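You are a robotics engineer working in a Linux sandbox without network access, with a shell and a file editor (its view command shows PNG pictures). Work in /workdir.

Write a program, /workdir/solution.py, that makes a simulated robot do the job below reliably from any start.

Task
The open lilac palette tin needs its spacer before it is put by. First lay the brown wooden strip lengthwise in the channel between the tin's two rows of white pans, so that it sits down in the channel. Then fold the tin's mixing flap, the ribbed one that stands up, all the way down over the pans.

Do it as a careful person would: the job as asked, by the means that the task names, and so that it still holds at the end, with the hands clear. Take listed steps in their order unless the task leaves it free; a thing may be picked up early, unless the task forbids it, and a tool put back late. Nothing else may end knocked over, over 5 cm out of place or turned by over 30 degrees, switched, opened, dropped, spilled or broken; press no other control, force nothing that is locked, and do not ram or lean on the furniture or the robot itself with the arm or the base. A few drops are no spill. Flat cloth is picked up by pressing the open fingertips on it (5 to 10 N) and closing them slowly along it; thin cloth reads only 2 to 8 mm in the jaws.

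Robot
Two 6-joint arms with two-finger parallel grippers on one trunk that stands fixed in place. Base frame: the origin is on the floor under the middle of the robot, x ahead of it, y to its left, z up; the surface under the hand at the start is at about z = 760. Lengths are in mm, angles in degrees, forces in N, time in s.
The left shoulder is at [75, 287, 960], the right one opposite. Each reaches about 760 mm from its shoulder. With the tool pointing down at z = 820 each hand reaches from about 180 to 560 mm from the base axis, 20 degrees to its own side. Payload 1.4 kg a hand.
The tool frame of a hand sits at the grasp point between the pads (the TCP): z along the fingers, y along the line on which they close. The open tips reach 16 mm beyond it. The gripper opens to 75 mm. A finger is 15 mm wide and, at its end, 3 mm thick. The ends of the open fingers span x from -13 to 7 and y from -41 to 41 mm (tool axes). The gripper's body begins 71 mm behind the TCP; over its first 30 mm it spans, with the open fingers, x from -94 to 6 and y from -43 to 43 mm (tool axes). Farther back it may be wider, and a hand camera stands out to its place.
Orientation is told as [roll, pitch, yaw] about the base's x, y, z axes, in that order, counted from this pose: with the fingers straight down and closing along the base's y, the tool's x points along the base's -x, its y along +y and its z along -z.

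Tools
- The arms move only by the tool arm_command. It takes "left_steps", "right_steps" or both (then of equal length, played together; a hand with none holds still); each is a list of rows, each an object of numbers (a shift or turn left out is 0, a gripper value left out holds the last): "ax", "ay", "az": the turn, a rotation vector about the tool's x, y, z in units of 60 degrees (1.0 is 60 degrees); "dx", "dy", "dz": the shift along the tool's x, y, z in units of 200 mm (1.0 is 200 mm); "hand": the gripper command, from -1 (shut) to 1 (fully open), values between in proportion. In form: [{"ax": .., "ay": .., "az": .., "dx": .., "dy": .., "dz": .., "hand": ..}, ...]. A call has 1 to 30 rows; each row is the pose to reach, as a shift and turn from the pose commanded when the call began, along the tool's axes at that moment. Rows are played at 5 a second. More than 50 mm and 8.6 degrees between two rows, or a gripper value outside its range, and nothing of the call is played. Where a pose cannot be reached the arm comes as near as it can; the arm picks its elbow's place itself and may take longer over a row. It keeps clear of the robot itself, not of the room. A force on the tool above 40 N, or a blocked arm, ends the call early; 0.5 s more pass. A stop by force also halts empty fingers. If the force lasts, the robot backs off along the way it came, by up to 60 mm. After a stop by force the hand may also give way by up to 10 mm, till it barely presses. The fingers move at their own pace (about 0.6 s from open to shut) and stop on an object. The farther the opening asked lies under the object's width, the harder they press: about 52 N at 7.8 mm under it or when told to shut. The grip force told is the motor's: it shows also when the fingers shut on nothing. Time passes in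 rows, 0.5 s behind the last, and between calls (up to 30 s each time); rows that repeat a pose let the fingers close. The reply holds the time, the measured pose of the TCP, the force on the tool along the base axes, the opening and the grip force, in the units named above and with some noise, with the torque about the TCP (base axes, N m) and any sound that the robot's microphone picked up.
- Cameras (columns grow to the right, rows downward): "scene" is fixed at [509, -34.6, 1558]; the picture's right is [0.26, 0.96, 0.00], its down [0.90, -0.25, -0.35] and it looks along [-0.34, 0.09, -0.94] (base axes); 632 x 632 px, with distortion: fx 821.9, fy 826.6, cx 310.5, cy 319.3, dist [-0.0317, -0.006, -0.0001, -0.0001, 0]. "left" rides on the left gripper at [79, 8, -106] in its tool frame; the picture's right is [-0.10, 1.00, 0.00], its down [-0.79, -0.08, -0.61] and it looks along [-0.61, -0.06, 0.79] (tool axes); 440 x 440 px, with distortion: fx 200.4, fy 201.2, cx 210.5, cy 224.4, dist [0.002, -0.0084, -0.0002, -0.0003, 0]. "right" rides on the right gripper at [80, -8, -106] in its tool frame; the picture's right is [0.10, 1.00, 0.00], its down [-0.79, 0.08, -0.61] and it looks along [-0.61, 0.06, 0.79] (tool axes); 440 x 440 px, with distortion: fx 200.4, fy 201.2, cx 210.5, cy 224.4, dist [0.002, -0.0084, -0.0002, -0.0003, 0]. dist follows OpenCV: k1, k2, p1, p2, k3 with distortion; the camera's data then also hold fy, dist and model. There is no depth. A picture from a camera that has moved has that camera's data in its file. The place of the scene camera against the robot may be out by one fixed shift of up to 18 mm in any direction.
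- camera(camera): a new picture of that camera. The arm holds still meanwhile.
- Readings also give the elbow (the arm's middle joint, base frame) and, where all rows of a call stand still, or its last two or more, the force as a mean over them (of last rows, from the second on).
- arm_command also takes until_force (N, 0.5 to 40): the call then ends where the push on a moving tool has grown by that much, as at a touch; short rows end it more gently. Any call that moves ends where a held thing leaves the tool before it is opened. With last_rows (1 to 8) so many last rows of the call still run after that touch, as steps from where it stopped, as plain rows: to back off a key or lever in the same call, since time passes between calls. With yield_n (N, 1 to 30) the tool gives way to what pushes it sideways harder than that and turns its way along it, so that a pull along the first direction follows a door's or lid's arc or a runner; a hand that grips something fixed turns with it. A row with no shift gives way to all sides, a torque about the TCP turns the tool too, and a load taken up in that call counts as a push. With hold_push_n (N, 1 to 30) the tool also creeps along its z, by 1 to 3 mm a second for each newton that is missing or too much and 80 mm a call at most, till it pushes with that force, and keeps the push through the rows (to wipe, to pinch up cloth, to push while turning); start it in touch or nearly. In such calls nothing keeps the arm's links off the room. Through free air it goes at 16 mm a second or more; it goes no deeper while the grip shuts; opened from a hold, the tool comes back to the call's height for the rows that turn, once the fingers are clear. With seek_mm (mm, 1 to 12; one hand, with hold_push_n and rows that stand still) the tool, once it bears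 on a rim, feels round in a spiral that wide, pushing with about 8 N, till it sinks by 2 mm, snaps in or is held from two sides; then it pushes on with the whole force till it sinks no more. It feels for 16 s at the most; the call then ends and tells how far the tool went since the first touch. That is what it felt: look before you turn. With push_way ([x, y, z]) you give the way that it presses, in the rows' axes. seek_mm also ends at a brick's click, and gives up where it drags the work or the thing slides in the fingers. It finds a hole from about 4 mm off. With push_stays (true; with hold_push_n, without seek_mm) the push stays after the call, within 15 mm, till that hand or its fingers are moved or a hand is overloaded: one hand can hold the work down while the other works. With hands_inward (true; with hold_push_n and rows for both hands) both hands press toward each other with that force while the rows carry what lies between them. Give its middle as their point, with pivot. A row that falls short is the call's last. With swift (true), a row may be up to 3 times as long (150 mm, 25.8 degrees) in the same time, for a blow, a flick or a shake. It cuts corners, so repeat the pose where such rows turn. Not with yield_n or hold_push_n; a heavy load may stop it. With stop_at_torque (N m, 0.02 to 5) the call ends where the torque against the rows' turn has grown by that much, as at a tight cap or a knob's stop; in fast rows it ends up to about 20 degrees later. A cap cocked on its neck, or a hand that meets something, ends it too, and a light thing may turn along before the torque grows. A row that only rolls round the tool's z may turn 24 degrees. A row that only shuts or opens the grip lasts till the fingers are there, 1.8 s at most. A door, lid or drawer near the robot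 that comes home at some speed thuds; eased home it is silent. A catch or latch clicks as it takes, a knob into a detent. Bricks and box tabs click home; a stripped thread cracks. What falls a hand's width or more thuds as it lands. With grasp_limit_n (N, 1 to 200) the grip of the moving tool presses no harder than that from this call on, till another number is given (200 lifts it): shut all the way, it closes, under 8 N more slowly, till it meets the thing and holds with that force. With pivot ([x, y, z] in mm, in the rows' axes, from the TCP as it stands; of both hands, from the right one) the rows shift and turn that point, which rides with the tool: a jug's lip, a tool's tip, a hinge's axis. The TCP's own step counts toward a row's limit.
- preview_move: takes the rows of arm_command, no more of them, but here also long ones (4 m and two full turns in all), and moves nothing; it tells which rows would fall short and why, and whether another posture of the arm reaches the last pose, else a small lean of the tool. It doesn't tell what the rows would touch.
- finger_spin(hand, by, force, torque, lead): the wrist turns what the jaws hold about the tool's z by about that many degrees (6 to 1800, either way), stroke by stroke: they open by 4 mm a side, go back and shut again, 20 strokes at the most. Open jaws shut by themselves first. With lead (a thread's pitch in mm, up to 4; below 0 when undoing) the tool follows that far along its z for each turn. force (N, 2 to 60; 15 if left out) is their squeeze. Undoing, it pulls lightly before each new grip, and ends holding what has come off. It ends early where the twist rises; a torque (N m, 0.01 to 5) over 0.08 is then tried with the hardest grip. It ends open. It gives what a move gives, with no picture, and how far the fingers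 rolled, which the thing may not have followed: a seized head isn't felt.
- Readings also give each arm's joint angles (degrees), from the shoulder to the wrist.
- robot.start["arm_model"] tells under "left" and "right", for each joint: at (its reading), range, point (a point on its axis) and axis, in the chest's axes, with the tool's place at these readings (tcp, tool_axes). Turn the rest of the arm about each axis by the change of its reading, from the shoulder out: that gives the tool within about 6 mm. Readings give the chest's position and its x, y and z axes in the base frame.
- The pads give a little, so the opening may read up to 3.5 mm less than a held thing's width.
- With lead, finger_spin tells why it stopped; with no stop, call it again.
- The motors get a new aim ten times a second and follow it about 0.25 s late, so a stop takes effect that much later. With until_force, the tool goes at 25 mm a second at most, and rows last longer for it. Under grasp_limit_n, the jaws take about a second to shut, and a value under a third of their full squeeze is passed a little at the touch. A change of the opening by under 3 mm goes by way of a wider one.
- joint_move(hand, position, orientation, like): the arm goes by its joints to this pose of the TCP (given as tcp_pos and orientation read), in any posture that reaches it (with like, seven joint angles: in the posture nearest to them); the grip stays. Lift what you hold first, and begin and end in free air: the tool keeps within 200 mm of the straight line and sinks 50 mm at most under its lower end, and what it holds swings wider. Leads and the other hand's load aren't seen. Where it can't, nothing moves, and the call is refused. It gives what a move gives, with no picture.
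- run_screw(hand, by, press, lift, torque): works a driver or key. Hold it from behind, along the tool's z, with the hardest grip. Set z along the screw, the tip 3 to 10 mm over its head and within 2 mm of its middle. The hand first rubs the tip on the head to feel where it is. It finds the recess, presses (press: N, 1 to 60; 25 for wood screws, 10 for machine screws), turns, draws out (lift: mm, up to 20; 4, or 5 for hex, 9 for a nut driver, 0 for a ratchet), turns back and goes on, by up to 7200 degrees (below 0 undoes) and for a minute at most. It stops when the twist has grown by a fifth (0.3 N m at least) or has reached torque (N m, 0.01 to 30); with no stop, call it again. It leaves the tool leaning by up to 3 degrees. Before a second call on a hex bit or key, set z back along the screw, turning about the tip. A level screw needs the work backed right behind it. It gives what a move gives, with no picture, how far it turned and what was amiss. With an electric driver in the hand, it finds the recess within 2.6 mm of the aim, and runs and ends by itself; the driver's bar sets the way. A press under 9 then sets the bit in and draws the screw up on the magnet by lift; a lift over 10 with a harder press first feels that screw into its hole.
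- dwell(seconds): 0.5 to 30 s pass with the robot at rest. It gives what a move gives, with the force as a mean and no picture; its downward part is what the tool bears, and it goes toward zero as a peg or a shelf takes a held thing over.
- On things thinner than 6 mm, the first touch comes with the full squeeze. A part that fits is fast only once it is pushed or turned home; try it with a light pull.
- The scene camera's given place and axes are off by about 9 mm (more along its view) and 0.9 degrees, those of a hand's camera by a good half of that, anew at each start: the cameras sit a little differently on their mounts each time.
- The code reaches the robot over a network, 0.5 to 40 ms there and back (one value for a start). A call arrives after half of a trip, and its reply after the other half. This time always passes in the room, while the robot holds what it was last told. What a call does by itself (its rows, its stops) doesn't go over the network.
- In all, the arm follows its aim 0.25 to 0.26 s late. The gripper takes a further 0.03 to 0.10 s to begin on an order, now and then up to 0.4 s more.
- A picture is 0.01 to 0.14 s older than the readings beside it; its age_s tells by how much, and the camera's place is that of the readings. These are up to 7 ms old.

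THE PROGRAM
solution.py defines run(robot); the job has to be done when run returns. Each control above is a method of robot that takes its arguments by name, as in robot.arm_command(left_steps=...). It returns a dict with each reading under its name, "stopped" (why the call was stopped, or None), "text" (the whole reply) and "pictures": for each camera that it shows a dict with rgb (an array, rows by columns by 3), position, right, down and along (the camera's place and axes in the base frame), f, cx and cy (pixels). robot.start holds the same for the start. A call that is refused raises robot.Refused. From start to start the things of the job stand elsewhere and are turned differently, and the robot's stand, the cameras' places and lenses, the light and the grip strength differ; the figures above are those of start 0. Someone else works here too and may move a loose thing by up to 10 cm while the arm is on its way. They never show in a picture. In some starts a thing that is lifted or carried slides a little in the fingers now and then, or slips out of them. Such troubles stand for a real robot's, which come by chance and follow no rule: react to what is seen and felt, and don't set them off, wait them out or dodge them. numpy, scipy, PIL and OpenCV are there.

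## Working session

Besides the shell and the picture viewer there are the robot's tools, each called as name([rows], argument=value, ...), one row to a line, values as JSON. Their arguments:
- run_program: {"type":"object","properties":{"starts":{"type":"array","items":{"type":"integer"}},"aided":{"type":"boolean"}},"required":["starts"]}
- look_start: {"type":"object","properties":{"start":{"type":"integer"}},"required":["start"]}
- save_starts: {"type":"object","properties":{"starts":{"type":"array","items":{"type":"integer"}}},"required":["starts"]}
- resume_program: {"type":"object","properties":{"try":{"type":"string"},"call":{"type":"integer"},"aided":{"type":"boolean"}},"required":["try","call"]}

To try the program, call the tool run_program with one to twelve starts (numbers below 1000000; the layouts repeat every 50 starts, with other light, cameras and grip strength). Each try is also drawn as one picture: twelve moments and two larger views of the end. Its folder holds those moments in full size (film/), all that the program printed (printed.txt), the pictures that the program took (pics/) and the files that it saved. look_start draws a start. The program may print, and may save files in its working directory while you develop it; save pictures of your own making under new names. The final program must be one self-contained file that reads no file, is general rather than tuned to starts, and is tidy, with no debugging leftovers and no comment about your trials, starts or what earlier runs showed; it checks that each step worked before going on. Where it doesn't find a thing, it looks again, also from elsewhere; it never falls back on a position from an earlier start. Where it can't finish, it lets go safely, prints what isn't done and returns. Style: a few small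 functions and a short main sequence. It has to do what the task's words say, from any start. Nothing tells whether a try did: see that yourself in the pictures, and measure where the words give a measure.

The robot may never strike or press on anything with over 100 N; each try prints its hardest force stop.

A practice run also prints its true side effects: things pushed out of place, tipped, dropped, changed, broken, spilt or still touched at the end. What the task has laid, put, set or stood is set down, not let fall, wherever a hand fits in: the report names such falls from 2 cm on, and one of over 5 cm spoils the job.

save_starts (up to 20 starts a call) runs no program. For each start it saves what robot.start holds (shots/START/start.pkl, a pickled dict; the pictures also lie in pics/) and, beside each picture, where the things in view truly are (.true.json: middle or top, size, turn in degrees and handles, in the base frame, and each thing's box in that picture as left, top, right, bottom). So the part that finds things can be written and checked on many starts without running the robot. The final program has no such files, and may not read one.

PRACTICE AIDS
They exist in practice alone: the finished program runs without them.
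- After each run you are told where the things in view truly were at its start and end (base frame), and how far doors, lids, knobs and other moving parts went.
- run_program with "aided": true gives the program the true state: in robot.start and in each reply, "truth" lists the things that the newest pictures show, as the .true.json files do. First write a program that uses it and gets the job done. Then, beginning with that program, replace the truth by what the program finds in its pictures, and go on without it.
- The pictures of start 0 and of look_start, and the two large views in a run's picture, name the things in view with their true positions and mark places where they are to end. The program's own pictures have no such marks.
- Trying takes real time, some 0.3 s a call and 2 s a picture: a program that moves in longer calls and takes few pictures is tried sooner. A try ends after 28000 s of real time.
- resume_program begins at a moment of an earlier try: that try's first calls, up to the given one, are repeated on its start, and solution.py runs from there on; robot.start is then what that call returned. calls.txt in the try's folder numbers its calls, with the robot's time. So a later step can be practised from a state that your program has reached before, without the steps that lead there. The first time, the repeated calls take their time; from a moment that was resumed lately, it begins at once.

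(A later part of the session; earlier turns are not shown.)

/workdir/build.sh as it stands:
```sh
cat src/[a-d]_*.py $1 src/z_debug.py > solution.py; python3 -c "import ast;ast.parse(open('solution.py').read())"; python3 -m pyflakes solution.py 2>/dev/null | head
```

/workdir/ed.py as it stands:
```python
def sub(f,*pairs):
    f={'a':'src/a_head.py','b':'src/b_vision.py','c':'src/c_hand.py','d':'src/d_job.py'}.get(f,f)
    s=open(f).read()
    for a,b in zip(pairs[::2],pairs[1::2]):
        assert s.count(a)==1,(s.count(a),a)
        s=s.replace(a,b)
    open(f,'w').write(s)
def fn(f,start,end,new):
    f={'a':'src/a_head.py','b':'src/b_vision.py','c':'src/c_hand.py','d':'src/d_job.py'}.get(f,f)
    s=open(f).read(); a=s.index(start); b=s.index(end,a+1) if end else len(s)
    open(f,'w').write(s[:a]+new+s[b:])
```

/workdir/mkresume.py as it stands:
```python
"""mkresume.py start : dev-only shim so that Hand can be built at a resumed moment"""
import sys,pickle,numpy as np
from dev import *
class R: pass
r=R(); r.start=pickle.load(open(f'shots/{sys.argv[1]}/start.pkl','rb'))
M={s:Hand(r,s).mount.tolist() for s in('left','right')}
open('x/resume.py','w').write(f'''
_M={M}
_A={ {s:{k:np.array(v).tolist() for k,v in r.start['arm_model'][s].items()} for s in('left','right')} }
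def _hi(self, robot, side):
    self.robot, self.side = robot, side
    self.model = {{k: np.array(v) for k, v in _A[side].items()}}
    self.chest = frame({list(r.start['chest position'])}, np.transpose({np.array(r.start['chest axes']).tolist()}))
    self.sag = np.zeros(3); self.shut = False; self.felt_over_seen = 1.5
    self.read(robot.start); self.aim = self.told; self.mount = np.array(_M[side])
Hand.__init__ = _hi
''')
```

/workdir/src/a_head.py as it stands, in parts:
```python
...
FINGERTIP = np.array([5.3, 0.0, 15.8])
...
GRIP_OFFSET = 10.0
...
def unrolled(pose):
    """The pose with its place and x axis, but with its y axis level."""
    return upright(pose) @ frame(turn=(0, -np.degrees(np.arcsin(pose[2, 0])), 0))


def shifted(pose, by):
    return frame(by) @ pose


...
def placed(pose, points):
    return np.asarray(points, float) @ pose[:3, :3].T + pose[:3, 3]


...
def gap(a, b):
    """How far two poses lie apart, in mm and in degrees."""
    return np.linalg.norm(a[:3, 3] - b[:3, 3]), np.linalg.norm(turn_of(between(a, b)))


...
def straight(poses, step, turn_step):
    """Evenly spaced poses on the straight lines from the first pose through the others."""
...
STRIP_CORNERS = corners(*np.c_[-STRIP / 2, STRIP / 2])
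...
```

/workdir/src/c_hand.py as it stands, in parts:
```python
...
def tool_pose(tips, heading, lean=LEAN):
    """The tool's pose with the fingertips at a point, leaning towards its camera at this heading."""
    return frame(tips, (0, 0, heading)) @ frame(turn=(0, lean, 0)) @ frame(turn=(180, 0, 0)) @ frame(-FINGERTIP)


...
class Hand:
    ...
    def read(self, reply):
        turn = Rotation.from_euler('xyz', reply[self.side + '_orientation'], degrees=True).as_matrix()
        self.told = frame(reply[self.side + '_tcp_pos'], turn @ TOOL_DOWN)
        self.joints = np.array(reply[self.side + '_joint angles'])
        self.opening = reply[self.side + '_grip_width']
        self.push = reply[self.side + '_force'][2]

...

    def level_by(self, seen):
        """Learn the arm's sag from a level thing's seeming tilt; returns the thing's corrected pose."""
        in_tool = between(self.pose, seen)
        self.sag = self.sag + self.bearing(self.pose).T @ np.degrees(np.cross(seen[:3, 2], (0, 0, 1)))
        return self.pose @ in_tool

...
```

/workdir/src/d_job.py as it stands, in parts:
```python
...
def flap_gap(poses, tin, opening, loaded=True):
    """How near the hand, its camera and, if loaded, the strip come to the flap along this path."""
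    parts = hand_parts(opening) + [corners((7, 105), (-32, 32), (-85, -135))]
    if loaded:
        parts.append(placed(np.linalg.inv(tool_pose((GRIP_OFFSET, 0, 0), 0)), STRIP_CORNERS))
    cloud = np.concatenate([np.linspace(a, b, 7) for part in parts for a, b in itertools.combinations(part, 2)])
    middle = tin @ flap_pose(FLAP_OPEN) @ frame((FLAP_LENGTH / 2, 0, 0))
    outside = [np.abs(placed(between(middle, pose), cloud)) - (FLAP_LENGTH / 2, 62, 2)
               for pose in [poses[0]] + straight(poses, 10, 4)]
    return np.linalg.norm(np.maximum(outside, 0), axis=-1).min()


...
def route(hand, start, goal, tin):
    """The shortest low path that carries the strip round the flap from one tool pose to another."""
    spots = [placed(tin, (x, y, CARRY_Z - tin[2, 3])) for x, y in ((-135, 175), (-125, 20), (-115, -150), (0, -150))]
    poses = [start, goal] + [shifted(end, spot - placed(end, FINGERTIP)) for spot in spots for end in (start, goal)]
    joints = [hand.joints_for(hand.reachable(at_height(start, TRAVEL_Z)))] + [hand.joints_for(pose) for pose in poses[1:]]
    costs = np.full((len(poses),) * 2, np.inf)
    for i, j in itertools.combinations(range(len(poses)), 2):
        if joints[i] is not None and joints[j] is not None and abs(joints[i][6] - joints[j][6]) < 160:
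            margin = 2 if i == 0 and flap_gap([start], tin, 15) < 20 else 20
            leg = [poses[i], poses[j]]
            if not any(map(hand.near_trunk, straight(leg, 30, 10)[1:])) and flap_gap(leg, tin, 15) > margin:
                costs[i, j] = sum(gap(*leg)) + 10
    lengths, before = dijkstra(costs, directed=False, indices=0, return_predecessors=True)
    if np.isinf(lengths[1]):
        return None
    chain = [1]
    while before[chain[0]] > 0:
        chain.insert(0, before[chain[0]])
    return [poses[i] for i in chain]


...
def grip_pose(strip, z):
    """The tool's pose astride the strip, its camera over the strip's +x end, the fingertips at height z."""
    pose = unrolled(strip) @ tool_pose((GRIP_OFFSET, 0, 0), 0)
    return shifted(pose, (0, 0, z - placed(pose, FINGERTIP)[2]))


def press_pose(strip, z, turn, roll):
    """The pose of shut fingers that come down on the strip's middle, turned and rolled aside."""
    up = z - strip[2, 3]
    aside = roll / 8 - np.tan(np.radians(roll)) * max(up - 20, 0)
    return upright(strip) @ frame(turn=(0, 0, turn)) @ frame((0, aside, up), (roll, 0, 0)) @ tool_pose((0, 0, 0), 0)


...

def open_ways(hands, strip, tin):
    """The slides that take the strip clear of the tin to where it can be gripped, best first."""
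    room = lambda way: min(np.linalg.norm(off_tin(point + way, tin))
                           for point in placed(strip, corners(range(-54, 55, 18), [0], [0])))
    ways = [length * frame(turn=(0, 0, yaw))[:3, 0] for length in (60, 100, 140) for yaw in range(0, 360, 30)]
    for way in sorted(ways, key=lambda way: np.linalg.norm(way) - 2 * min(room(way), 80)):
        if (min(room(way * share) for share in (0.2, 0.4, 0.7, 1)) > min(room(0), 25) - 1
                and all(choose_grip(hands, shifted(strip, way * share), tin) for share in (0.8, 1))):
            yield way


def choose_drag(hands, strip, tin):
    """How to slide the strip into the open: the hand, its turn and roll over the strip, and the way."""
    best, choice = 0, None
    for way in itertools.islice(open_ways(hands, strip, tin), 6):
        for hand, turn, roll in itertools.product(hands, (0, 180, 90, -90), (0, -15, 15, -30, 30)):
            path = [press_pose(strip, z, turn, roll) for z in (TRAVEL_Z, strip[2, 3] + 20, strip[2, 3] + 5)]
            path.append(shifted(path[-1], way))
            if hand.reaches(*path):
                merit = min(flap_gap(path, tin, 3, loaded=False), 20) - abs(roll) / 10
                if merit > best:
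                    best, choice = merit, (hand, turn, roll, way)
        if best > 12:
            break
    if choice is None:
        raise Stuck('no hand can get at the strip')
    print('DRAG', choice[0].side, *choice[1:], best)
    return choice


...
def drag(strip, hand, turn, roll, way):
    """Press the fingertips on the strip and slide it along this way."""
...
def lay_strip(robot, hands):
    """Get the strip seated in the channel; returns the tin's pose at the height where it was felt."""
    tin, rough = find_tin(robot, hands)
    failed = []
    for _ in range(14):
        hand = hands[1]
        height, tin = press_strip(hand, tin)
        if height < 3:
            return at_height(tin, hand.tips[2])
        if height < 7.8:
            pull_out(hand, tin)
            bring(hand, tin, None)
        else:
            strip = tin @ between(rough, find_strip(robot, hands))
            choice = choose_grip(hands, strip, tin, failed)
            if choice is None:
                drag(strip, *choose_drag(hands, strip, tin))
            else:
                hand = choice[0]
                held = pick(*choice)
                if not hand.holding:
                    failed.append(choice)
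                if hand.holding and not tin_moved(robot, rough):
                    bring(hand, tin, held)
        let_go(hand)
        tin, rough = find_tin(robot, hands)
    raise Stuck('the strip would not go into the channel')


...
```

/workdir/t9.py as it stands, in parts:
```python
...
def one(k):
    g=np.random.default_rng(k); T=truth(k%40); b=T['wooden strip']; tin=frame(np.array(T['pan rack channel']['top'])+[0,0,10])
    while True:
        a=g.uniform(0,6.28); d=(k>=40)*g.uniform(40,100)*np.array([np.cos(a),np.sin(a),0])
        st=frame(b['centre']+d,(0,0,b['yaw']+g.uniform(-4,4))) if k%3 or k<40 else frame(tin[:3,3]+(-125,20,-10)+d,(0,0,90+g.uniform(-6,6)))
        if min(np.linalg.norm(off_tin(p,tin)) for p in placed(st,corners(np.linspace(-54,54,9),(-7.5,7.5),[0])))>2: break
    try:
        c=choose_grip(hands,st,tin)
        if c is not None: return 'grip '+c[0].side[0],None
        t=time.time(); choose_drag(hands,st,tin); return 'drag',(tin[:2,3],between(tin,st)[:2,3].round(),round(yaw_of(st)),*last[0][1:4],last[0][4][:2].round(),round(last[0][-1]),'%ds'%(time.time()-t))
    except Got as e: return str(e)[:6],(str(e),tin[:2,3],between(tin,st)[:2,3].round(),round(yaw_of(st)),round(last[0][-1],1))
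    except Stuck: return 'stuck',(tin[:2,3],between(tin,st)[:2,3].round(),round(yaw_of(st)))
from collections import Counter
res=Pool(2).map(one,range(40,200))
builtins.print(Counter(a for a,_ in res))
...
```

```bash
cd /workdir && grep -n "GRIP_OFFSET\|grip_pose\|flap_gap" src/[a-d]*.py | cut -c1-170
```

```text
src/a_head.py:33:GRIP_OFFSET = 10.0
src/d_job.py:31:def flap_gap(poses, tin, opening, loaded=True):
src/d_job.py:35:        parts.append(placed(np.linalg.inv(tool_pose((GRIP_OFFSET, 0, 0), 0)), STRIP_CORNERS))
src/d_job.py:57:            margin = 2 if i == 0 and flap_gap([start], tin, 15) < 20 else 20
src/d_job.py:59:            if not any(map(hand.near_trunk, straight(leg, 30, 10)[1:])) and flap_gap(leg, tin, 15) > margin:
src/d_job.py:152:def grip_pose(strip, z):
src/d_job.py:154:    pose = unrolled(strip) @ tool_pose((GRIP_OFFSET, 0, 0), 0)
src/d_job.py:168:    return grip_pose(tin @ frame((x, y, 0), (0, 0, yaw)), CARRY_Z)
src/d_job.py:182:        for end in sorted(both_ways(strip), key=lambda end: gap(grip_pose(end, CARRY_Z), goal)[1]):
src/d_job.py:183:            column = [grip_pose(end, z) for z in (TRAVEL_Z, strip[2, 3])]
src/d_job.py:185:                    and hand.reaches(*column) and flap_gap(column, tin, 30) > (14 if beside[1] > 0 else 2)
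src/d_job.py:186:                    and route(hand, grip_pose(end, CARRY_Z), goal, tin)):
src/d_job.py:210:                merit = min(flap_gap(path, tin, 3, loaded=False), 20) - abs(roll) / 10
src/d_job.py:253:    strip = approach(hand, strip, grip_pose, 34, (22, 7))
src/d_job.py:256:    hand.move(grip_pose(strip, strip[2, 3] - 4))
src/d_job.py:263:    hand.settle(grip_pose(strip, height), within=0.9)
src/d_job.py:324:    hand.move(grip_pose(tin @ frame(turn=(0, 0, -90)), max(CARRY_Z, tin[2, 3] + 24)))
src/d_job.py:352:    hand.move(tin @ tool_pose((0, -GRIP_OFFSET, 60), -90), opening=5)
src/d_job.py:353:    hand.settle(tin @ tool_pose((-1, -GRIP_OFFSET, 20), -90))
src/d_job.py:363:    astride = tin @ tool_pose((0, -GRIP_OFFSET, 13), -90)
```

```bash
cd /workdir && python3 - <<'E'
from ed import *
import re
sub('a',"GRIP_OFFSET = 10.0\n","GRIP_OFFSET = 10.0\n")
sub('c',"        self.sag = np.zeros(3)\n","        self.stance = tool_pose((GRIP_OFFSET, 0, 0), 0) if side == 'right' else tool_pose((-12, 0, 0), 0, 7)\n        self.sag = np.zeros(3)\n",
"    def level_by(self, seen):",'''    def astride(self, strip, z):
        """The tool's pose for gripping the strip, its camera over the +x end, the fingertips at height z."""
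        pose = unrolled(strip) @ self.stance
        return shifted(pose, (0, 0, z - placed(pose, FINGERTIP)[2]))

    def level_by(self, seen):''')
fn('d',"def grip_pose","def press_pose","")
s=open('src/d_job.py').read()
s=s.replace("grip_pose(","hand.astride(").replace("strip, grip_pose,","strip, hand.astride,")
open('src/d_job.py','w').write(s)
sub('d',"def flap_gap(poses, tin, opening, loaded=True):","def flap_gap(poses, tin, opening, stance=None):",
"its camera and, if loaded, the strip come","its camera and a strip held in this stance come",
"    if loaded:\n        parts.append(placed(np.linalg.inv(tool_pose((GRIP_OFFSET, 0, 0), 0)), STRIP_CORNERS))","    if stance is not None:\n        parts.append(placed(np.linalg.inv(stance), STRIP_CORNERS))",
"flap_gap(column, tin, 30)","flap_gap(column, tin, 30, hand.stance)","flap_gap(path, tin, 3, loaded=False)","flap_gap(path, tin, 3)",
"def open_ways(hands, strip, tin):","def open_ways(hands, strip, tin, tried):",
"        if (min(room(way * share)","        if any(gap(strip, place)[0] < 20 and way @ old > 0.8 * np.linalg.norm(way) * np.linalg.norm(old)\n               for place, old in tried):\n            continue\n        if (min(room(way * share)",
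"def choose_drag(hands, strip, tin):","def choose_drag(hands, strip, tin, tried):","open_ways(hands, strip, tin), 6)","open_ways(hands, strip, tin, tried), 6)",
"                drag(strip, *choose_drag(hands, strip, tin))\n","                choice = choose_drag(hands, strip, tin, dragged)\n                dragged.append((strip, choice[-1]))\n                drag(strip, *choice)\n",
"    failed = []\n","    failed, dragged = [], []\n")
fn('d',"    costs = np.full","    lengths, before",'''    costs = np.full((len(poses),) * 2, np.inf)
    hemmed_in = flap_gap([start], tin, 15, hand.stance) < 20
    for i, j in itertools.combinations(range(len(poses)), 2):
        leg = [poses[i], poses[j]]
        if (joints[i] is not None and joints[j] is not None and abs(joints[i][6] - joints[j][6]) < 160
                and not any(map(hand.near_trunk, straight(leg, 30, 10)[1:]))
                and flap_gap(leg, tin, 15, hand.stance) > (2 if hemmed_in and i == 0 else 20)):
            costs[i, j] = sum(gap(*leg)) + 10
''')
s=open('t9.py').read()
s=s.replace("choose_drag(hands,st,tin)","choose_drag(hands,st,tin,[])").replace("range(40,200)","range(160)")
open('t9.py','w').write(s)
s=open('mkresume.py').read()
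s=s.replace("self.sag = np.zeros(3);","self.stance = tool_pose((GRIP_OFFSET, 0, 0), 0) if side == 'right' else tool_pose((-12, 0, 0), 0, 7); self.sag = np.zeros(3);")
open('mkresume.py','w').write(s)
E
sh build.sh; OMP_NUM_THREADS=1 timeout 570 python3 t9.py 2>&1 | sed 's/  */ /g; s/\. */ /g; s/drag //g' | tr '|' '\n' | awk 'NR<6 || /stuck/ || (NF>3 && $(NF-1)<12)'
```

```text
Counter({'grip r': 64, 'grip l': 62, 'drag': 34})
[409 -55 ] [-50 169 ] -107 left 180 0 [52 30 ] 20 3s 
 [459 -5 ] [-49 161 ] -58 left 180 0 [52 30 ] 20 3s 
 [409 -55 ] [-76 85 ] -150 left 0 15 [ 0 60 ] 18 3s 
 [409 -55 ] [-81 81 ] 175 left -90 -15 [ 0 60 ] 18 5s 
 [ 409 -105 ] [-53 -18 ] 85 right 180 30 [-100 0 ] 4 28s 
 [509 -55 ] [-53 13 ] 90 right 180 30 [-100 0 ] 4 29s 
 [459 -5 ] [-58 -9 ] 85 right 180 30 [-100 0 ] 9 24s 
```

run_program(starts=[30,21,22,23,24,25], aided=true)

```text
start 30: the program ran to its end; ended at 238 s after 145 calls; force stops 0; side effects: none; picture: runs/025_start30/film.png
truly, at the start (base frame, mm): wooden strip middle [315.0, 153.0, 765.0], turned -179.0 degrees; pan rack channel top [409.0, -5.0, 765.0], turned -90.0 degrees; mixing flap middle [369.0, -5.0, 809.0], turned to 100.0 degrees (shut 0.0, open 184.0); half pan middle [390.0, -55.0, 770.0], turned -90.0 degrees; half pan middle [390.0, -38.0, 770.0], turned -90.0 degrees; half pan middle [390.0, -22.0, 770.0], turned -90.0 degrees; half pan middle [427.0, -55.0, 770.0], turned -90.0 degrees; half pan middle [390.0, -5.0, 770.0], turned -90.0 degrees; half pan middle [427.0, -38.0, 770.0], turned -90.0 degrees; half pan middle [427.0, -22.0, 770.0], turned -90.0 degrees; half pan middle [390.0, 12.0, 770.0], turned -90.0 degrees; palette tin middle [409.0, -5.0, 769.0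], turned -90.0 degrees; pan rack middle [409.0, -5.0, 768.0], turned -90.0 degrees; half pan middle [427.0, -5.0, 770.0], turned -90.0 degrees; half pan middle [390.0, 28.0, 770.0], turned -90.0 degrees; half pan middle [427.0, 12.0, 770.0], turned -90.0 degrees
truly, at the end (base frame, mm): wooden strip middle [412.0, -8.0, 770.0], turned 91.0 degrees; pan rack channel top [411.0, -5.0, 765.0], turned -89.0 degrees; mixing flap middle [412.0, -5.0, 777.0], turned to -0.0 degrees (shut 0.0, open 184.0); steel ruler middle [410.0, 540.0, 761.0], turned -89.0 degrees; pencil middle [455.0, 519.0, 763.0], turned -93.0 degrees; paint tube middle [553.0, -363.0, 769.0], turned -86.0 degrees; paint tube middle [552.0, -339.0, 769.0], turned -91.0 degrees; paint tube middle [562.0, -387.0, 769.0], turned -78.0 degrees; paint tube middle [557.0, -308.0, 769.0], turned -86.0 degrees; paint tube middle [552.0, -283.0, 769.0], turned -89.0 degrees; paint tube middle [554.0, -256.0, 769.0], turned -90.0 degrees; watercolour paper sheet middle [545.0, 500.0, 760.0]; paint tube middle [550.0, -224.0, 769.0], turned -87.0 degrees; tube cap middle [596.0, -306.0, 774.0], turned -86.0 degrees; tube cap middle [590.0, -282.0, 774.0], turned -89.0 degrees; tube cap middle [592.0, -256.0, 774.0], turned -90.0 degrees
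truly, parts that move: mixing flap turns from 0 (shut) to 184 (open) degrees: 100 at the start, -0 to 100.1 on the way, -0 at the end; pan rack spring tab turns from -5 (shut) to 12 (open) degrees: -1.3 at the start, -1.4 to -1.3 on the way, -1.4 at the end; palette lid turns from 0 (shut) to 180 (open) degrees: 180 at the start, 180 to 180 on the way, 180 at the end; pan rack spring tab turns from -5 (shut) to 12 (open) degrees: -1.3 at the start, -1.3 to -1.3 on the way, -1.3 at the end; pan rack spring tab turns from -5 (shut) to 12 (open) degrees: -1.3 at the start, -1.3 to -1.3 on the way, -1.3 at the end; pan rack spring tab turns from -5 (shut) to 12 (open) degrees: -1.3 at the start, -1.3 to -1.3 on the way, -1.3 at the end; pan rack spring tab turns from -5 (shut) to 12 (open) degrees: -1.3 at the start, -1.3 to -1.3 on the way, -1.3 at the end; pan rack spring tab turns from -5 (shut) to 12 (open) degrees: 0.2 at the start, 0.2 to 0.2 on the way, 0.2 at the end
Done: the strip lies in the channel and the flap is down.

start 21: the program ran to its end; ended at 132 s after 73 calls; force stops 0; side effects: none; picture: runs/025_start21/film.png
truly, at the start (base frame, mm): wooden strip middle [368.0, 53.0, 765.0], turned -32.0 degrees; pan rack channel top [459.0, -105.0, 765.0], turned -90.0 degrees; mixing flap middle [419.0, -105.0, 809.0], turned to 100.0 degrees (shut 0.0, open 184.0); half pan middle [440.0, -155.0, 770.0], turned -90.0 degrees; pan rack spring tab middle [430.0, -105.0, 769.0], turned to -1.3 degrees (shut -5.0, open 12.0); half pan middle [440.0, -105.0, 770.0], turned -90.0 degrees; pan rack spring tab middle [430.0, -88.0, 769.0], turned to -1.3 degrees (shut -5.0, open 12.0); half pan middle [477.0, -155.0, 770.0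], turned -90.0 degrees; half pan middle [440.0, -88.0, 770.0], turned -90.0 degrees; half pan middle [477.0, -138.0, 770.0], turned -90.0 degrees; palette tin middle [459.0, -105.0, 769.0], turned -90.0 degrees; pan rack spring tab middle [430.0, -72.0, 769.0], turned to -1.3 degrees (shut -5.0, open 12.0); pan rack middle [459.0, -105.0, 768.0], turned -90.0 degrees; half pan middle [477.0, -122.0, 770.0], turned -90.0 degrees; half pan middle [440.0, -72.0, 770.0], turned -90.0 degrees; half pan middle [477.0, -105.0, 770.0], turned -90.0 degrees
truly, at the end (base frame, mm): wooden strip middle [460.0, -110.0, 770.0], turned 90.0 degrees; pan rack channel top [460.0, -106.0, 765.0], turned -90.0 degrees; mixing flap middle [460.0, -106.0, 777.0], turned to -0.0 degrees (shut 0.0, open 184.0); steel ruler middle [460.0, 440.0, 761.0], turned -89.0 degrees; pencil middle [505.0, 419.0, 763.0], turned -93.0 degrees; half pan middle [479.0, -156.0, 770.0], turned -90.0 degrees; half pan middle [479.0, -140.0, 770.0], turned -90.0 degrees; eraser middle [515.0, 570.0, 766.0], turned -65.0 degrees; paint tube middle [602.0, -383.0, 769.0], turned -89.0 degrees; paint tube middle [600.0, -324.0, 769.0], turned -87.0 degrees; paint tube middle [604.0, -356.0, 769.0], turned -90.0 degrees; watercolour paper sheet middle [595.0, 400.0, 760.0]; paint tube middle [607.0, -408.0, 769.0], turned -86.0 degrees; paint tube middle [602.0, -439.0, 769.0], turned -91.0 degrees; palette tin middle [459.0, -106.0, 769.0], turned -89.0 degrees; paint tube middle [603.0, -463.0, 769.0], turned -86.0 degrees
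truly, parts that move: mixing flap turns from 0 (shut) to 184 (open) degrees: 100 at the start, -0 to 100.2 on the way, -0 at the end; pan rack spring tab turns from -5 (shut) to 12 (open) degrees: -1.3 at the start, -1.3 to -1.3 on the way, -1.3 at the end; pan rack spring tab turns from -5 (shut) to 12 (open) degrees: -1.3 at the start, -1.3 to -1.3 on the way, -1.3 at the end; pan rack spring tab turns from -5 (shut) to 12 (open) degrees: -1.3 at the start, -1.3 to -1.3 on the way, -1.3 at the end; pan rack spring tab turns from -5 (shut) to 12 (open) degrees: -1.3 at the start, -1.3 to -1.3 on the way, -1.3 at the end; pan rack spring tab turns from -5 (shut) to 12 (open) degrees: -1.3 at the start, -1.3 to -1.3 on the way, -1.3 at the end; pan rack spring tab turns from -5 (shut) to 12 (open) degrees: -1.3 at the start, -1.3 to -1.3 on the way, -1.3 at the end; pan rack spring tab turns from -5 (shut) to 12 (open) degrees: -1.3 at the start, -1.3 to -1.3 on the way, -1.3 at the end
Done: the strip lies in the channel and the flap is down.

start 22: the program ran to its end; ended at 267 s after 153 calls; force stops 0; side effects: none; picture: runs/025_start22/film.png
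truly, at the start (base frame, mm): wooden strip middle [340.0, 102.0, 765.0], turned 124.0 degrees; pan rack channel top [459.0, -55.0, 765.0], turned -90.0 degrees; mixing flap middle [419.0, -55.0, 809.0], turned to 100.0 degrees (shut 0.0, open 184.0); half pan middle [440.0, -105.0, 770.0], turned -90.0 degrees; half pan middle [440.0, -88.0, 770.0], turned -90.0 degrees; half pan middle [440.0, -72.0, 770.0], turned -90.0 degrees; half pan middle [440.0, -55.0, 770.0], turned -90.0 degrees; half pan middle [440.0, -38.0, 770.0], turned -90.0 degrees; half pan middle [440.0, -22.0, 770.0], turned -90.0 degrees; palette tin middle [459.0, -55.0, 769.0], turned -90.0 degrees; pan rack middle [459.0, -55.0, 768.0], turned -90.0 degrees; half pan middle [477.0, -105.0, 770.0], turned -90.0 degrees; half pan middle [477.0, -88.0, 770.0], turned -90.0 degrees; half pan middle [440.0, -5.0, 770.0], turned -90.0 degrees; half pan middle [477.0, -72.0, 770.0], turned -90.0 degrees; half pan middle [477.0, -55.0, 770.0], turned -90.0 degrees
truly, at the end (base frame, mm): wooden strip middle [460.0, -55.0, 770.0], turned 90.0 degrees; pan rack channel top [461.0, -56.0, 765.0], turned -90.0 degrees; mixing flap middle [463.0, -55.0, 777.0], turned to -0.0 degrees (shut 0.0, open 184.0); steel ruler middle [460.0, 490.0, 761.0], turned -89.0 degrees; pencil middle [505.0, 469.0, 763.0], turned -93.0 degrees; paint tube middle [602.0, -389.0, 769.0], turned -91.0 degrees; paint tube middle [602.0, -333.0, 769.0], turned -89.0 degrees; paint tube middle [603.0, -413.0, 769.0], turned -86.0 degrees; paint tube middle [607.0, -358.0, 769.0], turned -86.0 degrees; watercolour paper sheet middle [595.0, 450.0, 760.0]; paint tube middle [604.0, -306.0, 769.0], turned -90.0 degrees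; paint tube middle [600.0, -274.0, 769.0], turned -87.0 degrees; paint tube middle [612.0, -437.0, 769.0], turned -78.0 degrees; half pan middle [479.0, -106.0, 770.0], turned -90.0 degrees; eraser middle [515.0, 620.0, 766.0], turned -65.0 degrees; half pan middle [479.0, -89.0, 770.0], turned -90.0 degrees
truly, parts that move: mixing flap turns from 0 (shut) to 184 (open) degrees: 100 at the start, -0 to 100.5 on the way, -0 at the end; pan rack spring tab turns from -5 (shut) to 12 (open) degrees: -1.3 at the start, -1.3 to -1.3 on the way, -1.3 at the end; pan rack spring tab turns from -5 (shut) to 12 (open) degrees: -1.3 at the start, -1.3 to -1.3 on the way, -1.3 at the end; pan rack spring tab turns from -5 (shut) to 12 (open) degrees: -1.3 at the start, -1.3 to -1.3 on the way, -1.3 at the end; pan rack spring tab turns from -5 (shut) to 12 (open) degrees: -1.3 at the start, -1.4 to -1.3 on the way, -1.3 at the end; palette lid turns from 0 (shut) to 180 (open) degrees: 180 at the start, 180 to 180 on the way, 180 at the end; pan rack spring tab turns from -5 (shut) to 12 (open) degrees: -1.3 at the start, -1.3 to -1.3 on the way, -1.3 at the end; pan rack spring tab turns from -5 (shut) to 12 (open) degrees: -1.3 at the start, -1.3 to -1.3 on the way, -1.3 at the end
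Done: the strip lies in the channel and the flap is down.

start 23: the program ran to its end; ended at 269 s after 166 calls; force stops 0; side effects: none; picture: runs/025_start23/film.png
truly, at the start (base frame, mm): wooden strip middle [372.0, 136.0, 766.0], turned 101.0 degrees; pan rack channel top [409.0, -55.0, 765.0], turned -90.0 degrees; mixing flap middle [369.0, -55.0, 809.0], turned to 100.0 degrees (shut 0.0, open 184.0); half pan middle [390.0, -105.0, 770.0], turned -90.0 degrees; half pan middle [390.0, -88.0, 770.0], turned -90.0 degrees; half pan middle [427.0, -105.0, 770.0], turned -90.0 degrees; half pan middle [390.0, -72.0, 770.0], turned -90.0 degrees; half pan middle [427.0, -88.0, 770.0], turned -90.0 degrees; half pan middle [390.0, -5.0, 770.0], turned -90.0 degrees; half pan middle [390.0, -55.0, 770.0], turned -90.0 degrees; half pan middle [427.0, -72.0, 770.0], turned -90.0 degrees; half pan middle [390.0, -22.0, 770.0], turned -90.0 degrees; palette tin middle [409.0, -55.0, 769.0], turned -90.0 degrees; pan rack middle [409.0, -55.0, 768.0], turned -90.0 degrees; half pan middle [427.0, -5.0, 770.0], turned -90.0 degrees; half pan middle [427.0, -55.0, 770.0], turned -90.0 degrees
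truly, at the end (base frame, mm): wooden strip middle [412.0, -64.0, 770.0], turned 90.0 degrees; pan rack channel top [412.0, -58.0, 765.0], turned -90.0 degrees; mixing flap middle [411.0, -58.0, 777.0], turned to -0.0 degrees (shut 0.0, open 184.0); steel ruler middle [410.0, 490.0, 761.0], turned -89.0 degrees; pencil middle [455.0, 469.0, 763.0], turned -93.0 degrees; paint tube middle [552.0, -389.0, 769.0], turned -91.0 degrees; paint tube middle [553.0, -413.0, 769.0], turned -86.0 degrees; paint tube middle [557.0, -358.0, 769.0], turned -86.0 degrees; paint tube middle [554.0, -306.0, 769.0], turned -90.0 degrees; watercolour paper sheet middle [545.0, 450.0, 760.0]; paint tube middle [550.0, -274.0, 769.0], turned -87.0 degrees; paint tube middle [562.0, -437.0, 769.0], turned -78.0 degrees; tube cap middle [591.0, -389.0, 774.0], turned -91.0 degrees; tube cap middle [591.0, -410.0, 774.0], turned -86.0 degrees; tube cap middle [599.0, -429.0, 774.0], turned -78.0 degrees; eraser middle [465.0, 620.0, 766.0], turned -65.0 degrees
truly, parts that move: mixing flap turns from 0 (shut) to 184 (open) degrees: 100 at the start, -0 to 100.2 on the way, -0 at the end; palette lid turns from 0 (shut) to 180 (open) degrees: 180 at the start, 180 to 180 on the way, 180 at the end; pan rack spring tab turns from -5 (shut) to 12 (open) degrees: -1.3 at the start, -1.4 to -1.3 on the way, -1.4 at the end; pan rack spring tab turns from -5 (shut) to 12 (open) degrees: -1.3 at the start, -1.3 to -1.3 on the way, -1.3 at the end; pan rack spring tab turns from -5 (shut) to 12 (open) degrees: -1.3 at the start, -1.3 to -1.3 on the way, -1.3 at the end; pan rack spring tab turns from -5 (shut) to 12 (open) degrees: -1.3 at the start, -1.3 to -1.3 on the way, -1.3 at the end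; pan rack spring tab turns from -5 (shut) to 12 (open) degrees: 0.3 at the start, 0.3 to 0.3 on the way, 0.3 at the end; pan rack spring tab turns from -5 (shut) to 12 (open) degrees: -1.3 at the start, -1.3 to -1.3 on the way, -1.3 at the end
Done: the strip lies in the channel and the flap is down.

start 24: the program ran to its end; ended at 172 s after 112 calls; force stops 0; side effects: none; picture: runs/025_start24/film.png
truly, at the start (base frame, mm): wooden strip middle [368.0, 106.0, 765.0], turned -34.0 degrees; pan rack channel top [459.0, -55.0, 765.0], turned -90.0 degrees; mixing flap middle [419.0, -55.0, 809.0], turned to 100.0 degrees (shut 0.0, open 184.0); half pan middle [440.0, -5.0, 770.0], turned -90.0 degrees; half pan middle [440.0, -105.0, 770.0], turned -90.0 degrees; half pan middle [440.0, -88.0, 770.0], turned -90.0 degrees; half pan middle [440.0, -72.0, 770.0], turned -90.0 degrees; half pan middle [440.0, -22.0, 770.0], turned -90.0 degrees; half pan middle [440.0, -55.0, 770.0], turned -90.0 degrees; half pan middle [440.0, -38.0, 770.0], turned -90.0 degrees; half pan middle [477.0, -5.0, 770.0], turned -90.0 degrees; half pan middle [477.0, -105.0, 770.0], turned -90.0 degrees; palette tin middle [459.0, -55.0, 769.0], turned -90.0 degrees; pan rack middle [459.0, -55.0, 768.0], turned -90.0 degrees; half pan middle [477.0, -88.0, 770.0], turned -90.0 degrees; half pan middle [477.0, -72.0, 770.0], turned -90.0 degrees
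truly, at the end (base frame, mm): wooden strip middle [462.0, -60.0, 770.0], turned -89.0 degrees; pan rack channel top [461.0, -55.0, 765.0], turned -89.0 degrees; mixing flap middle [461.0, -55.0, 777.0], turned to -0.0 degrees (shut 0.0, open 184.0); steel ruler middle [460.0, 490.0, 761.0], turned -89.0 degrees; paint tube middle [602.0, -389.0, 769.0], turned -91.0 degrees; paint tube middle [602.0, -333.0, 769.0], turned -89.0 degrees; paint tube middle [603.0, -413.0, 769.0], turned -86.0 degrees; paint tube middle [607.0, -358.0, 769.0], turned -86.0 degrees; paint tube middle [604.0, -306.0, 769.0], turned -90.0 degrees; paint tube middle [600.0, -274.0, 769.0], turned -87.0 degrees; watercolour paper sheet middle [595.0, 450.0, 760.0]; paint tube middle [612.0, -437.0, 769.0], turned -78.0 degrees; tube cap middle [641.0, -389.0, 774.0], turned -91.0 degrees; eraser middle [515.0, 620.0, 766.0], turned -65.0 degrees; tube cap middle [640.0, -332.0, 774.0], turned -89.0 degrees; tube cap middle [641.0, -410.0, 774.0], turned -86.0 degrees
truly, parts that move: mixing flap turns from 0 (shut) to 184 (open) degrees: 100 at the start, -0 to 100.1 on the way, -0 at the end; palette lid turns from 0 (shut) to 180 (open) degrees: 180 at the start, 180 to 180 on the way, 180 at the end; pan rack spring tab turns from -5 (shut) to 12 (open) degrees: -1.3 at the start, -1.3 to -1.3 on the way, -1.3 at the end; pan rack spring tab turns from -5 (shut) to 12 (open) degrees: -1.3 at the start, -1.3 to -1.3 on the way, -1.3 at the end; pan rack spring tab turns from -5 (shut) to 12 (open) degrees: -1.3 at the start, -1.3 to -1.3 on the way, -1.3 at the end; pan rack spring tab turns from -5 (shut) to 12 (open) degrees: -1.3 at the start, -1.3 to -1.3 on the way, -1.3 at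 the end; pan rack spring tab turns from -5 (shut) to 12 (open) degrees: 0.1 at the start, 0.1 to 0.1 on the way, 0.1 at the end; pan rack spring tab turns from -5 (shut) to 12 (open) degrees: -1.3 at the start, -1.3 to -1.3 on the way, -1.3 at the end
Done: the strip lies in the channel and the flap is down.

start 25: the program ran to its end; ended at 141 s after 76 calls; force stops 0; side effects: none; picture: runs/025_start25/film.png
truly, at the start (base frame, mm): wooden strip middle [359.0, 136.0, 766.0], turned -123.0 degrees; pan rack channel top [409.0, -55.0, 765.0], turned -90.0 degrees; mixing flap middle [369.0, -55.0, 809.0], turned to 100.0 degrees (shut 0.0, open 184.0); half pan middle [390.0, -105.0, 770.0], turned -90.0 degrees; half pan middle [390.0, -88.0, 770.0], turned -90.0 degrees; half pan middle [390.0, -72.0, 770.0], turned -90.0 degrees; half pan middle [390.0, -55.0, 770.0], turned -90.0 degrees; half pan middle [427.0, -105.0, 770.0], turned -90.0 degrees; half pan middle [390.0, -38.0, 770.0], turned -90.0 degrees; half pan middle [427.0, -88.0, 770.0], turned -90.0 degrees; palette tin middle [409.0, -55.0, 769.0], turned -90.0 degrees; pan rack middle [409.0, -55.0, 768.0], turned -90.0 degrees; half pan middle [427.0, -72.0, 770.0], turned -90.0 degrees; half pan middle [390.0, -22.0, 770.0], turned -90.0 degrees; half pan middle [427.0, -55.0, 770.0], turned -90.0 degrees; half pan middle [390.0, -5.0, 770.0], turned -90.0 degrees
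truly, at the end (base frame, mm): wooden strip middle [410.0, -54.0, 770.0], turned -90.0 degrees; pan rack channel top [410.0, -55.0, 765.0], turned -90.0 degrees; mixing flap middle [409.0, -55.0, 777.0], turned to -0.0 degrees (shut 0.0, open 184.0); steel ruler middle [410.0, 490.0, 761.0], turned -89.0 degrees; pencil middle [455.0, 469.0, 763.0], turned -93.0 degrees; paint tube middle [552.0, -389.0, 769.0], turned -91.0 degrees; paint tube middle [552.0, -333.0, 769.0], turned -89.0 degrees; paint tube middle [553.0, -413.0, 769.0], turned -86.0 degrees; paint tube middle [557.0, -358.0, 769.0], turned -86.0 degrees; paint tube middle [554.0, -306.0, 769.0], turned -90.0 degrees; paint tube middle [550.0, -274.0, 769.0], turned -87.0 degrees; watercolour paper sheet middle [545.0, 450.0, 760.0]; paint tube middle [562.0, -437.0, 769.0], turned -78.0 degrees; half pan middle [392.0, -105.0, 770.0], turned -90.0 degrees; tube cap middle [591.0, -389.0, 774.0], turned -91.0 degrees; tube cap middle [590.0, -332.0, 774.0], turned -89.0 degrees
truly, parts that move: mixing flap turns from 0 (shut) to 184 (open) degrees: 100 at the start, -0 to 100.1 on the way, -0 at the end; pan rack spring tab turns from -5 (shut) to 12 (open) degrees: -1.3 at the start, -1.3 to -1.3 on the way, -1.3 at the end; pan rack spring tab turns from -5 (shut) to 12 (open) degrees: -1.3 at the start, -1.3 to -1.3 on the way, -1.3 at the end; pan rack spring tab turns from -5 (shut) to 12 (open) degrees: -1.3 at the start, -1.3 to -1.3 on the way, -1.3 at the end; pan rack spring tab turns from -5 (shut) to 12 (open) degrees: -1.3 at the start, -1.3 to -1.3 on the way, -1.3 at the end; pan rack spring tab turns from -5 (shut) to 12 (open) degrees: -1.3 at the start, -1.4 to -1.3 on the way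, -1.4 at the end; palette lid turns from 0 (shut) to 180 (open) degrees: 180 at the start, 180 to 180 on the way, 180 at the end; pan rack spring tab turns from -5 (shut) to 12 (open) degrees: -1.3 at the start, -1.3 to -1.3 on the way, -1.3 at the end
Done: the strip lies in the channel and the flap is down.
```

```bash
cd /workdir; python3 sm.py 025
```

```text
start21 [131.9s] <8:str 0.51> PICK r 1.5 d3.9 w13.8 held@27 [-10.2 -0.3 -2.9](367 51 794 y-32) ROLL 12 s(-1.6,24.8) s(-2.6,3.5) s(-0.7,-5.9) s(-0.4,-5.6) WOOD 0.99 TOP@57 x3 1.0 sv7 {[64]thud} FLAP 2.8 wood 0.0 lilac 0.7 Done:
start22 [266.5s] PICK l 1.9 d4.6 w13.7 held@23 [10.2 -0. -5.9](337 104 790 y124) <53:str 0.00> DRAG left 0 0 [-30. 52. 0.] 20.0 PICK r 0.7 d4.8 w14.1 held@104 [-10.4 -0.9 -1.1](339 81 794 y88) ROLL 12 s(-1.5,25.4) s(-2.9,3.0) s(-2.6,5.5) s(-0.4,-5.9) s(0.1,-5.9) WOOD 1.00 TOP@138 x0 1.6 sv3 {[146]thud} FLAP 2.7 wood 0.0 lilac 0.8 Done:
start23 [269.0s] PICK l 2.6 d5.5 w13.9 held@23 [11.4 0.2 -6.2](367 138 790 y100) <49:str 0.58> PICK r 2.5 d5.6 w13.8 held@64 [-10.4 -0.9 -1.9](279 -34 790 y89) <65:tin 0.34> ROLL 12 s(1.6,19.8) s(-1.4,5.3) s(-2.3,6.7) <76:tin 0.53> s(-0.1,-6.2) <101:str 0.59> PICK r 3.0 d3.9 w13.6 held@116 [-9.5 -1.1 -3.9](398 -198 791 y89) ROLL 12 s(-1.9,18.3) s(-1.9,5.2) s(-3.3,7.4) s(-2.3,6.9) s(0.1,-3.3) s(-2.6,4.6) s(-3.2,5.5) s(-1.1,-8.3) s(-0.6,-6.3) WOOD 0.94 TOP@154 x7 -0.5 sv7 {[160]thud} FLAP 2.4 wood 0.0 lilac 0.6 Done:
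start24 [172.1s] PICK l 1.7 d4.1 w13.7 held@23 [11.5 0.2 -7.2](365 108 790 y-33) PICK r 1.6 d4.9 w14.1 held@63 [-9.7 -0.4 -1.6](321 -24 789 y-86) <64:tin 0.49> ROLL 12 s(0.5,24.6) s(-0.5,6.8) s(-2.7,5.8) s(-0.4,-6.1) s(-0.1,-4.5) WOOD 0.97 TOP@96 x7 1.2 sv6 {[102]thud} FLAP 2.9 wood 0.0 lilac 0.7 Done:
start25 [141.1s] PICK r 0.4 d4.6 w13.7 held@29 [-9.8 -0.2 -0.8](358 134 794 y-123) ROLL 12 s(-1.4,24.9) s(-0.6,7.2) s(-2.4,6.9) s(-0.2,-6.3) s(0.1,-6.0) WOOD 1.00 TOP@61 x4 1.9 sv4 {[67]thud} FLAP 2.5 wood 0.0 lilac 0.8 Done:
start30 [237.8s] <13:str 0.18> DRAG left 90 0 [60. 0. 0.] 20.0 PICK l 1.6 d5.2 w13.7 held@58 [10.9 0.4 -5.6](317 128 791 y-179) PICK r 3.7 d4.9 w13.7 held@100 [-10.9 -0.8 -3.8](282 15 792 y94) <101:tin 0.38> ROLL 12 s(-2.0,16.6) s(-1.0,8.7) s(-2.7,7.7) <112:str 0.61> s(-1.1,-7.3) s(-0.4,-6.1) <119:tin 0.53> WOOD 0.99 TOP@132 x-0 -0.6 sv7 {[139]thud} FLAP 2.6 wood 0.0 lilac 0.8 Done:
```

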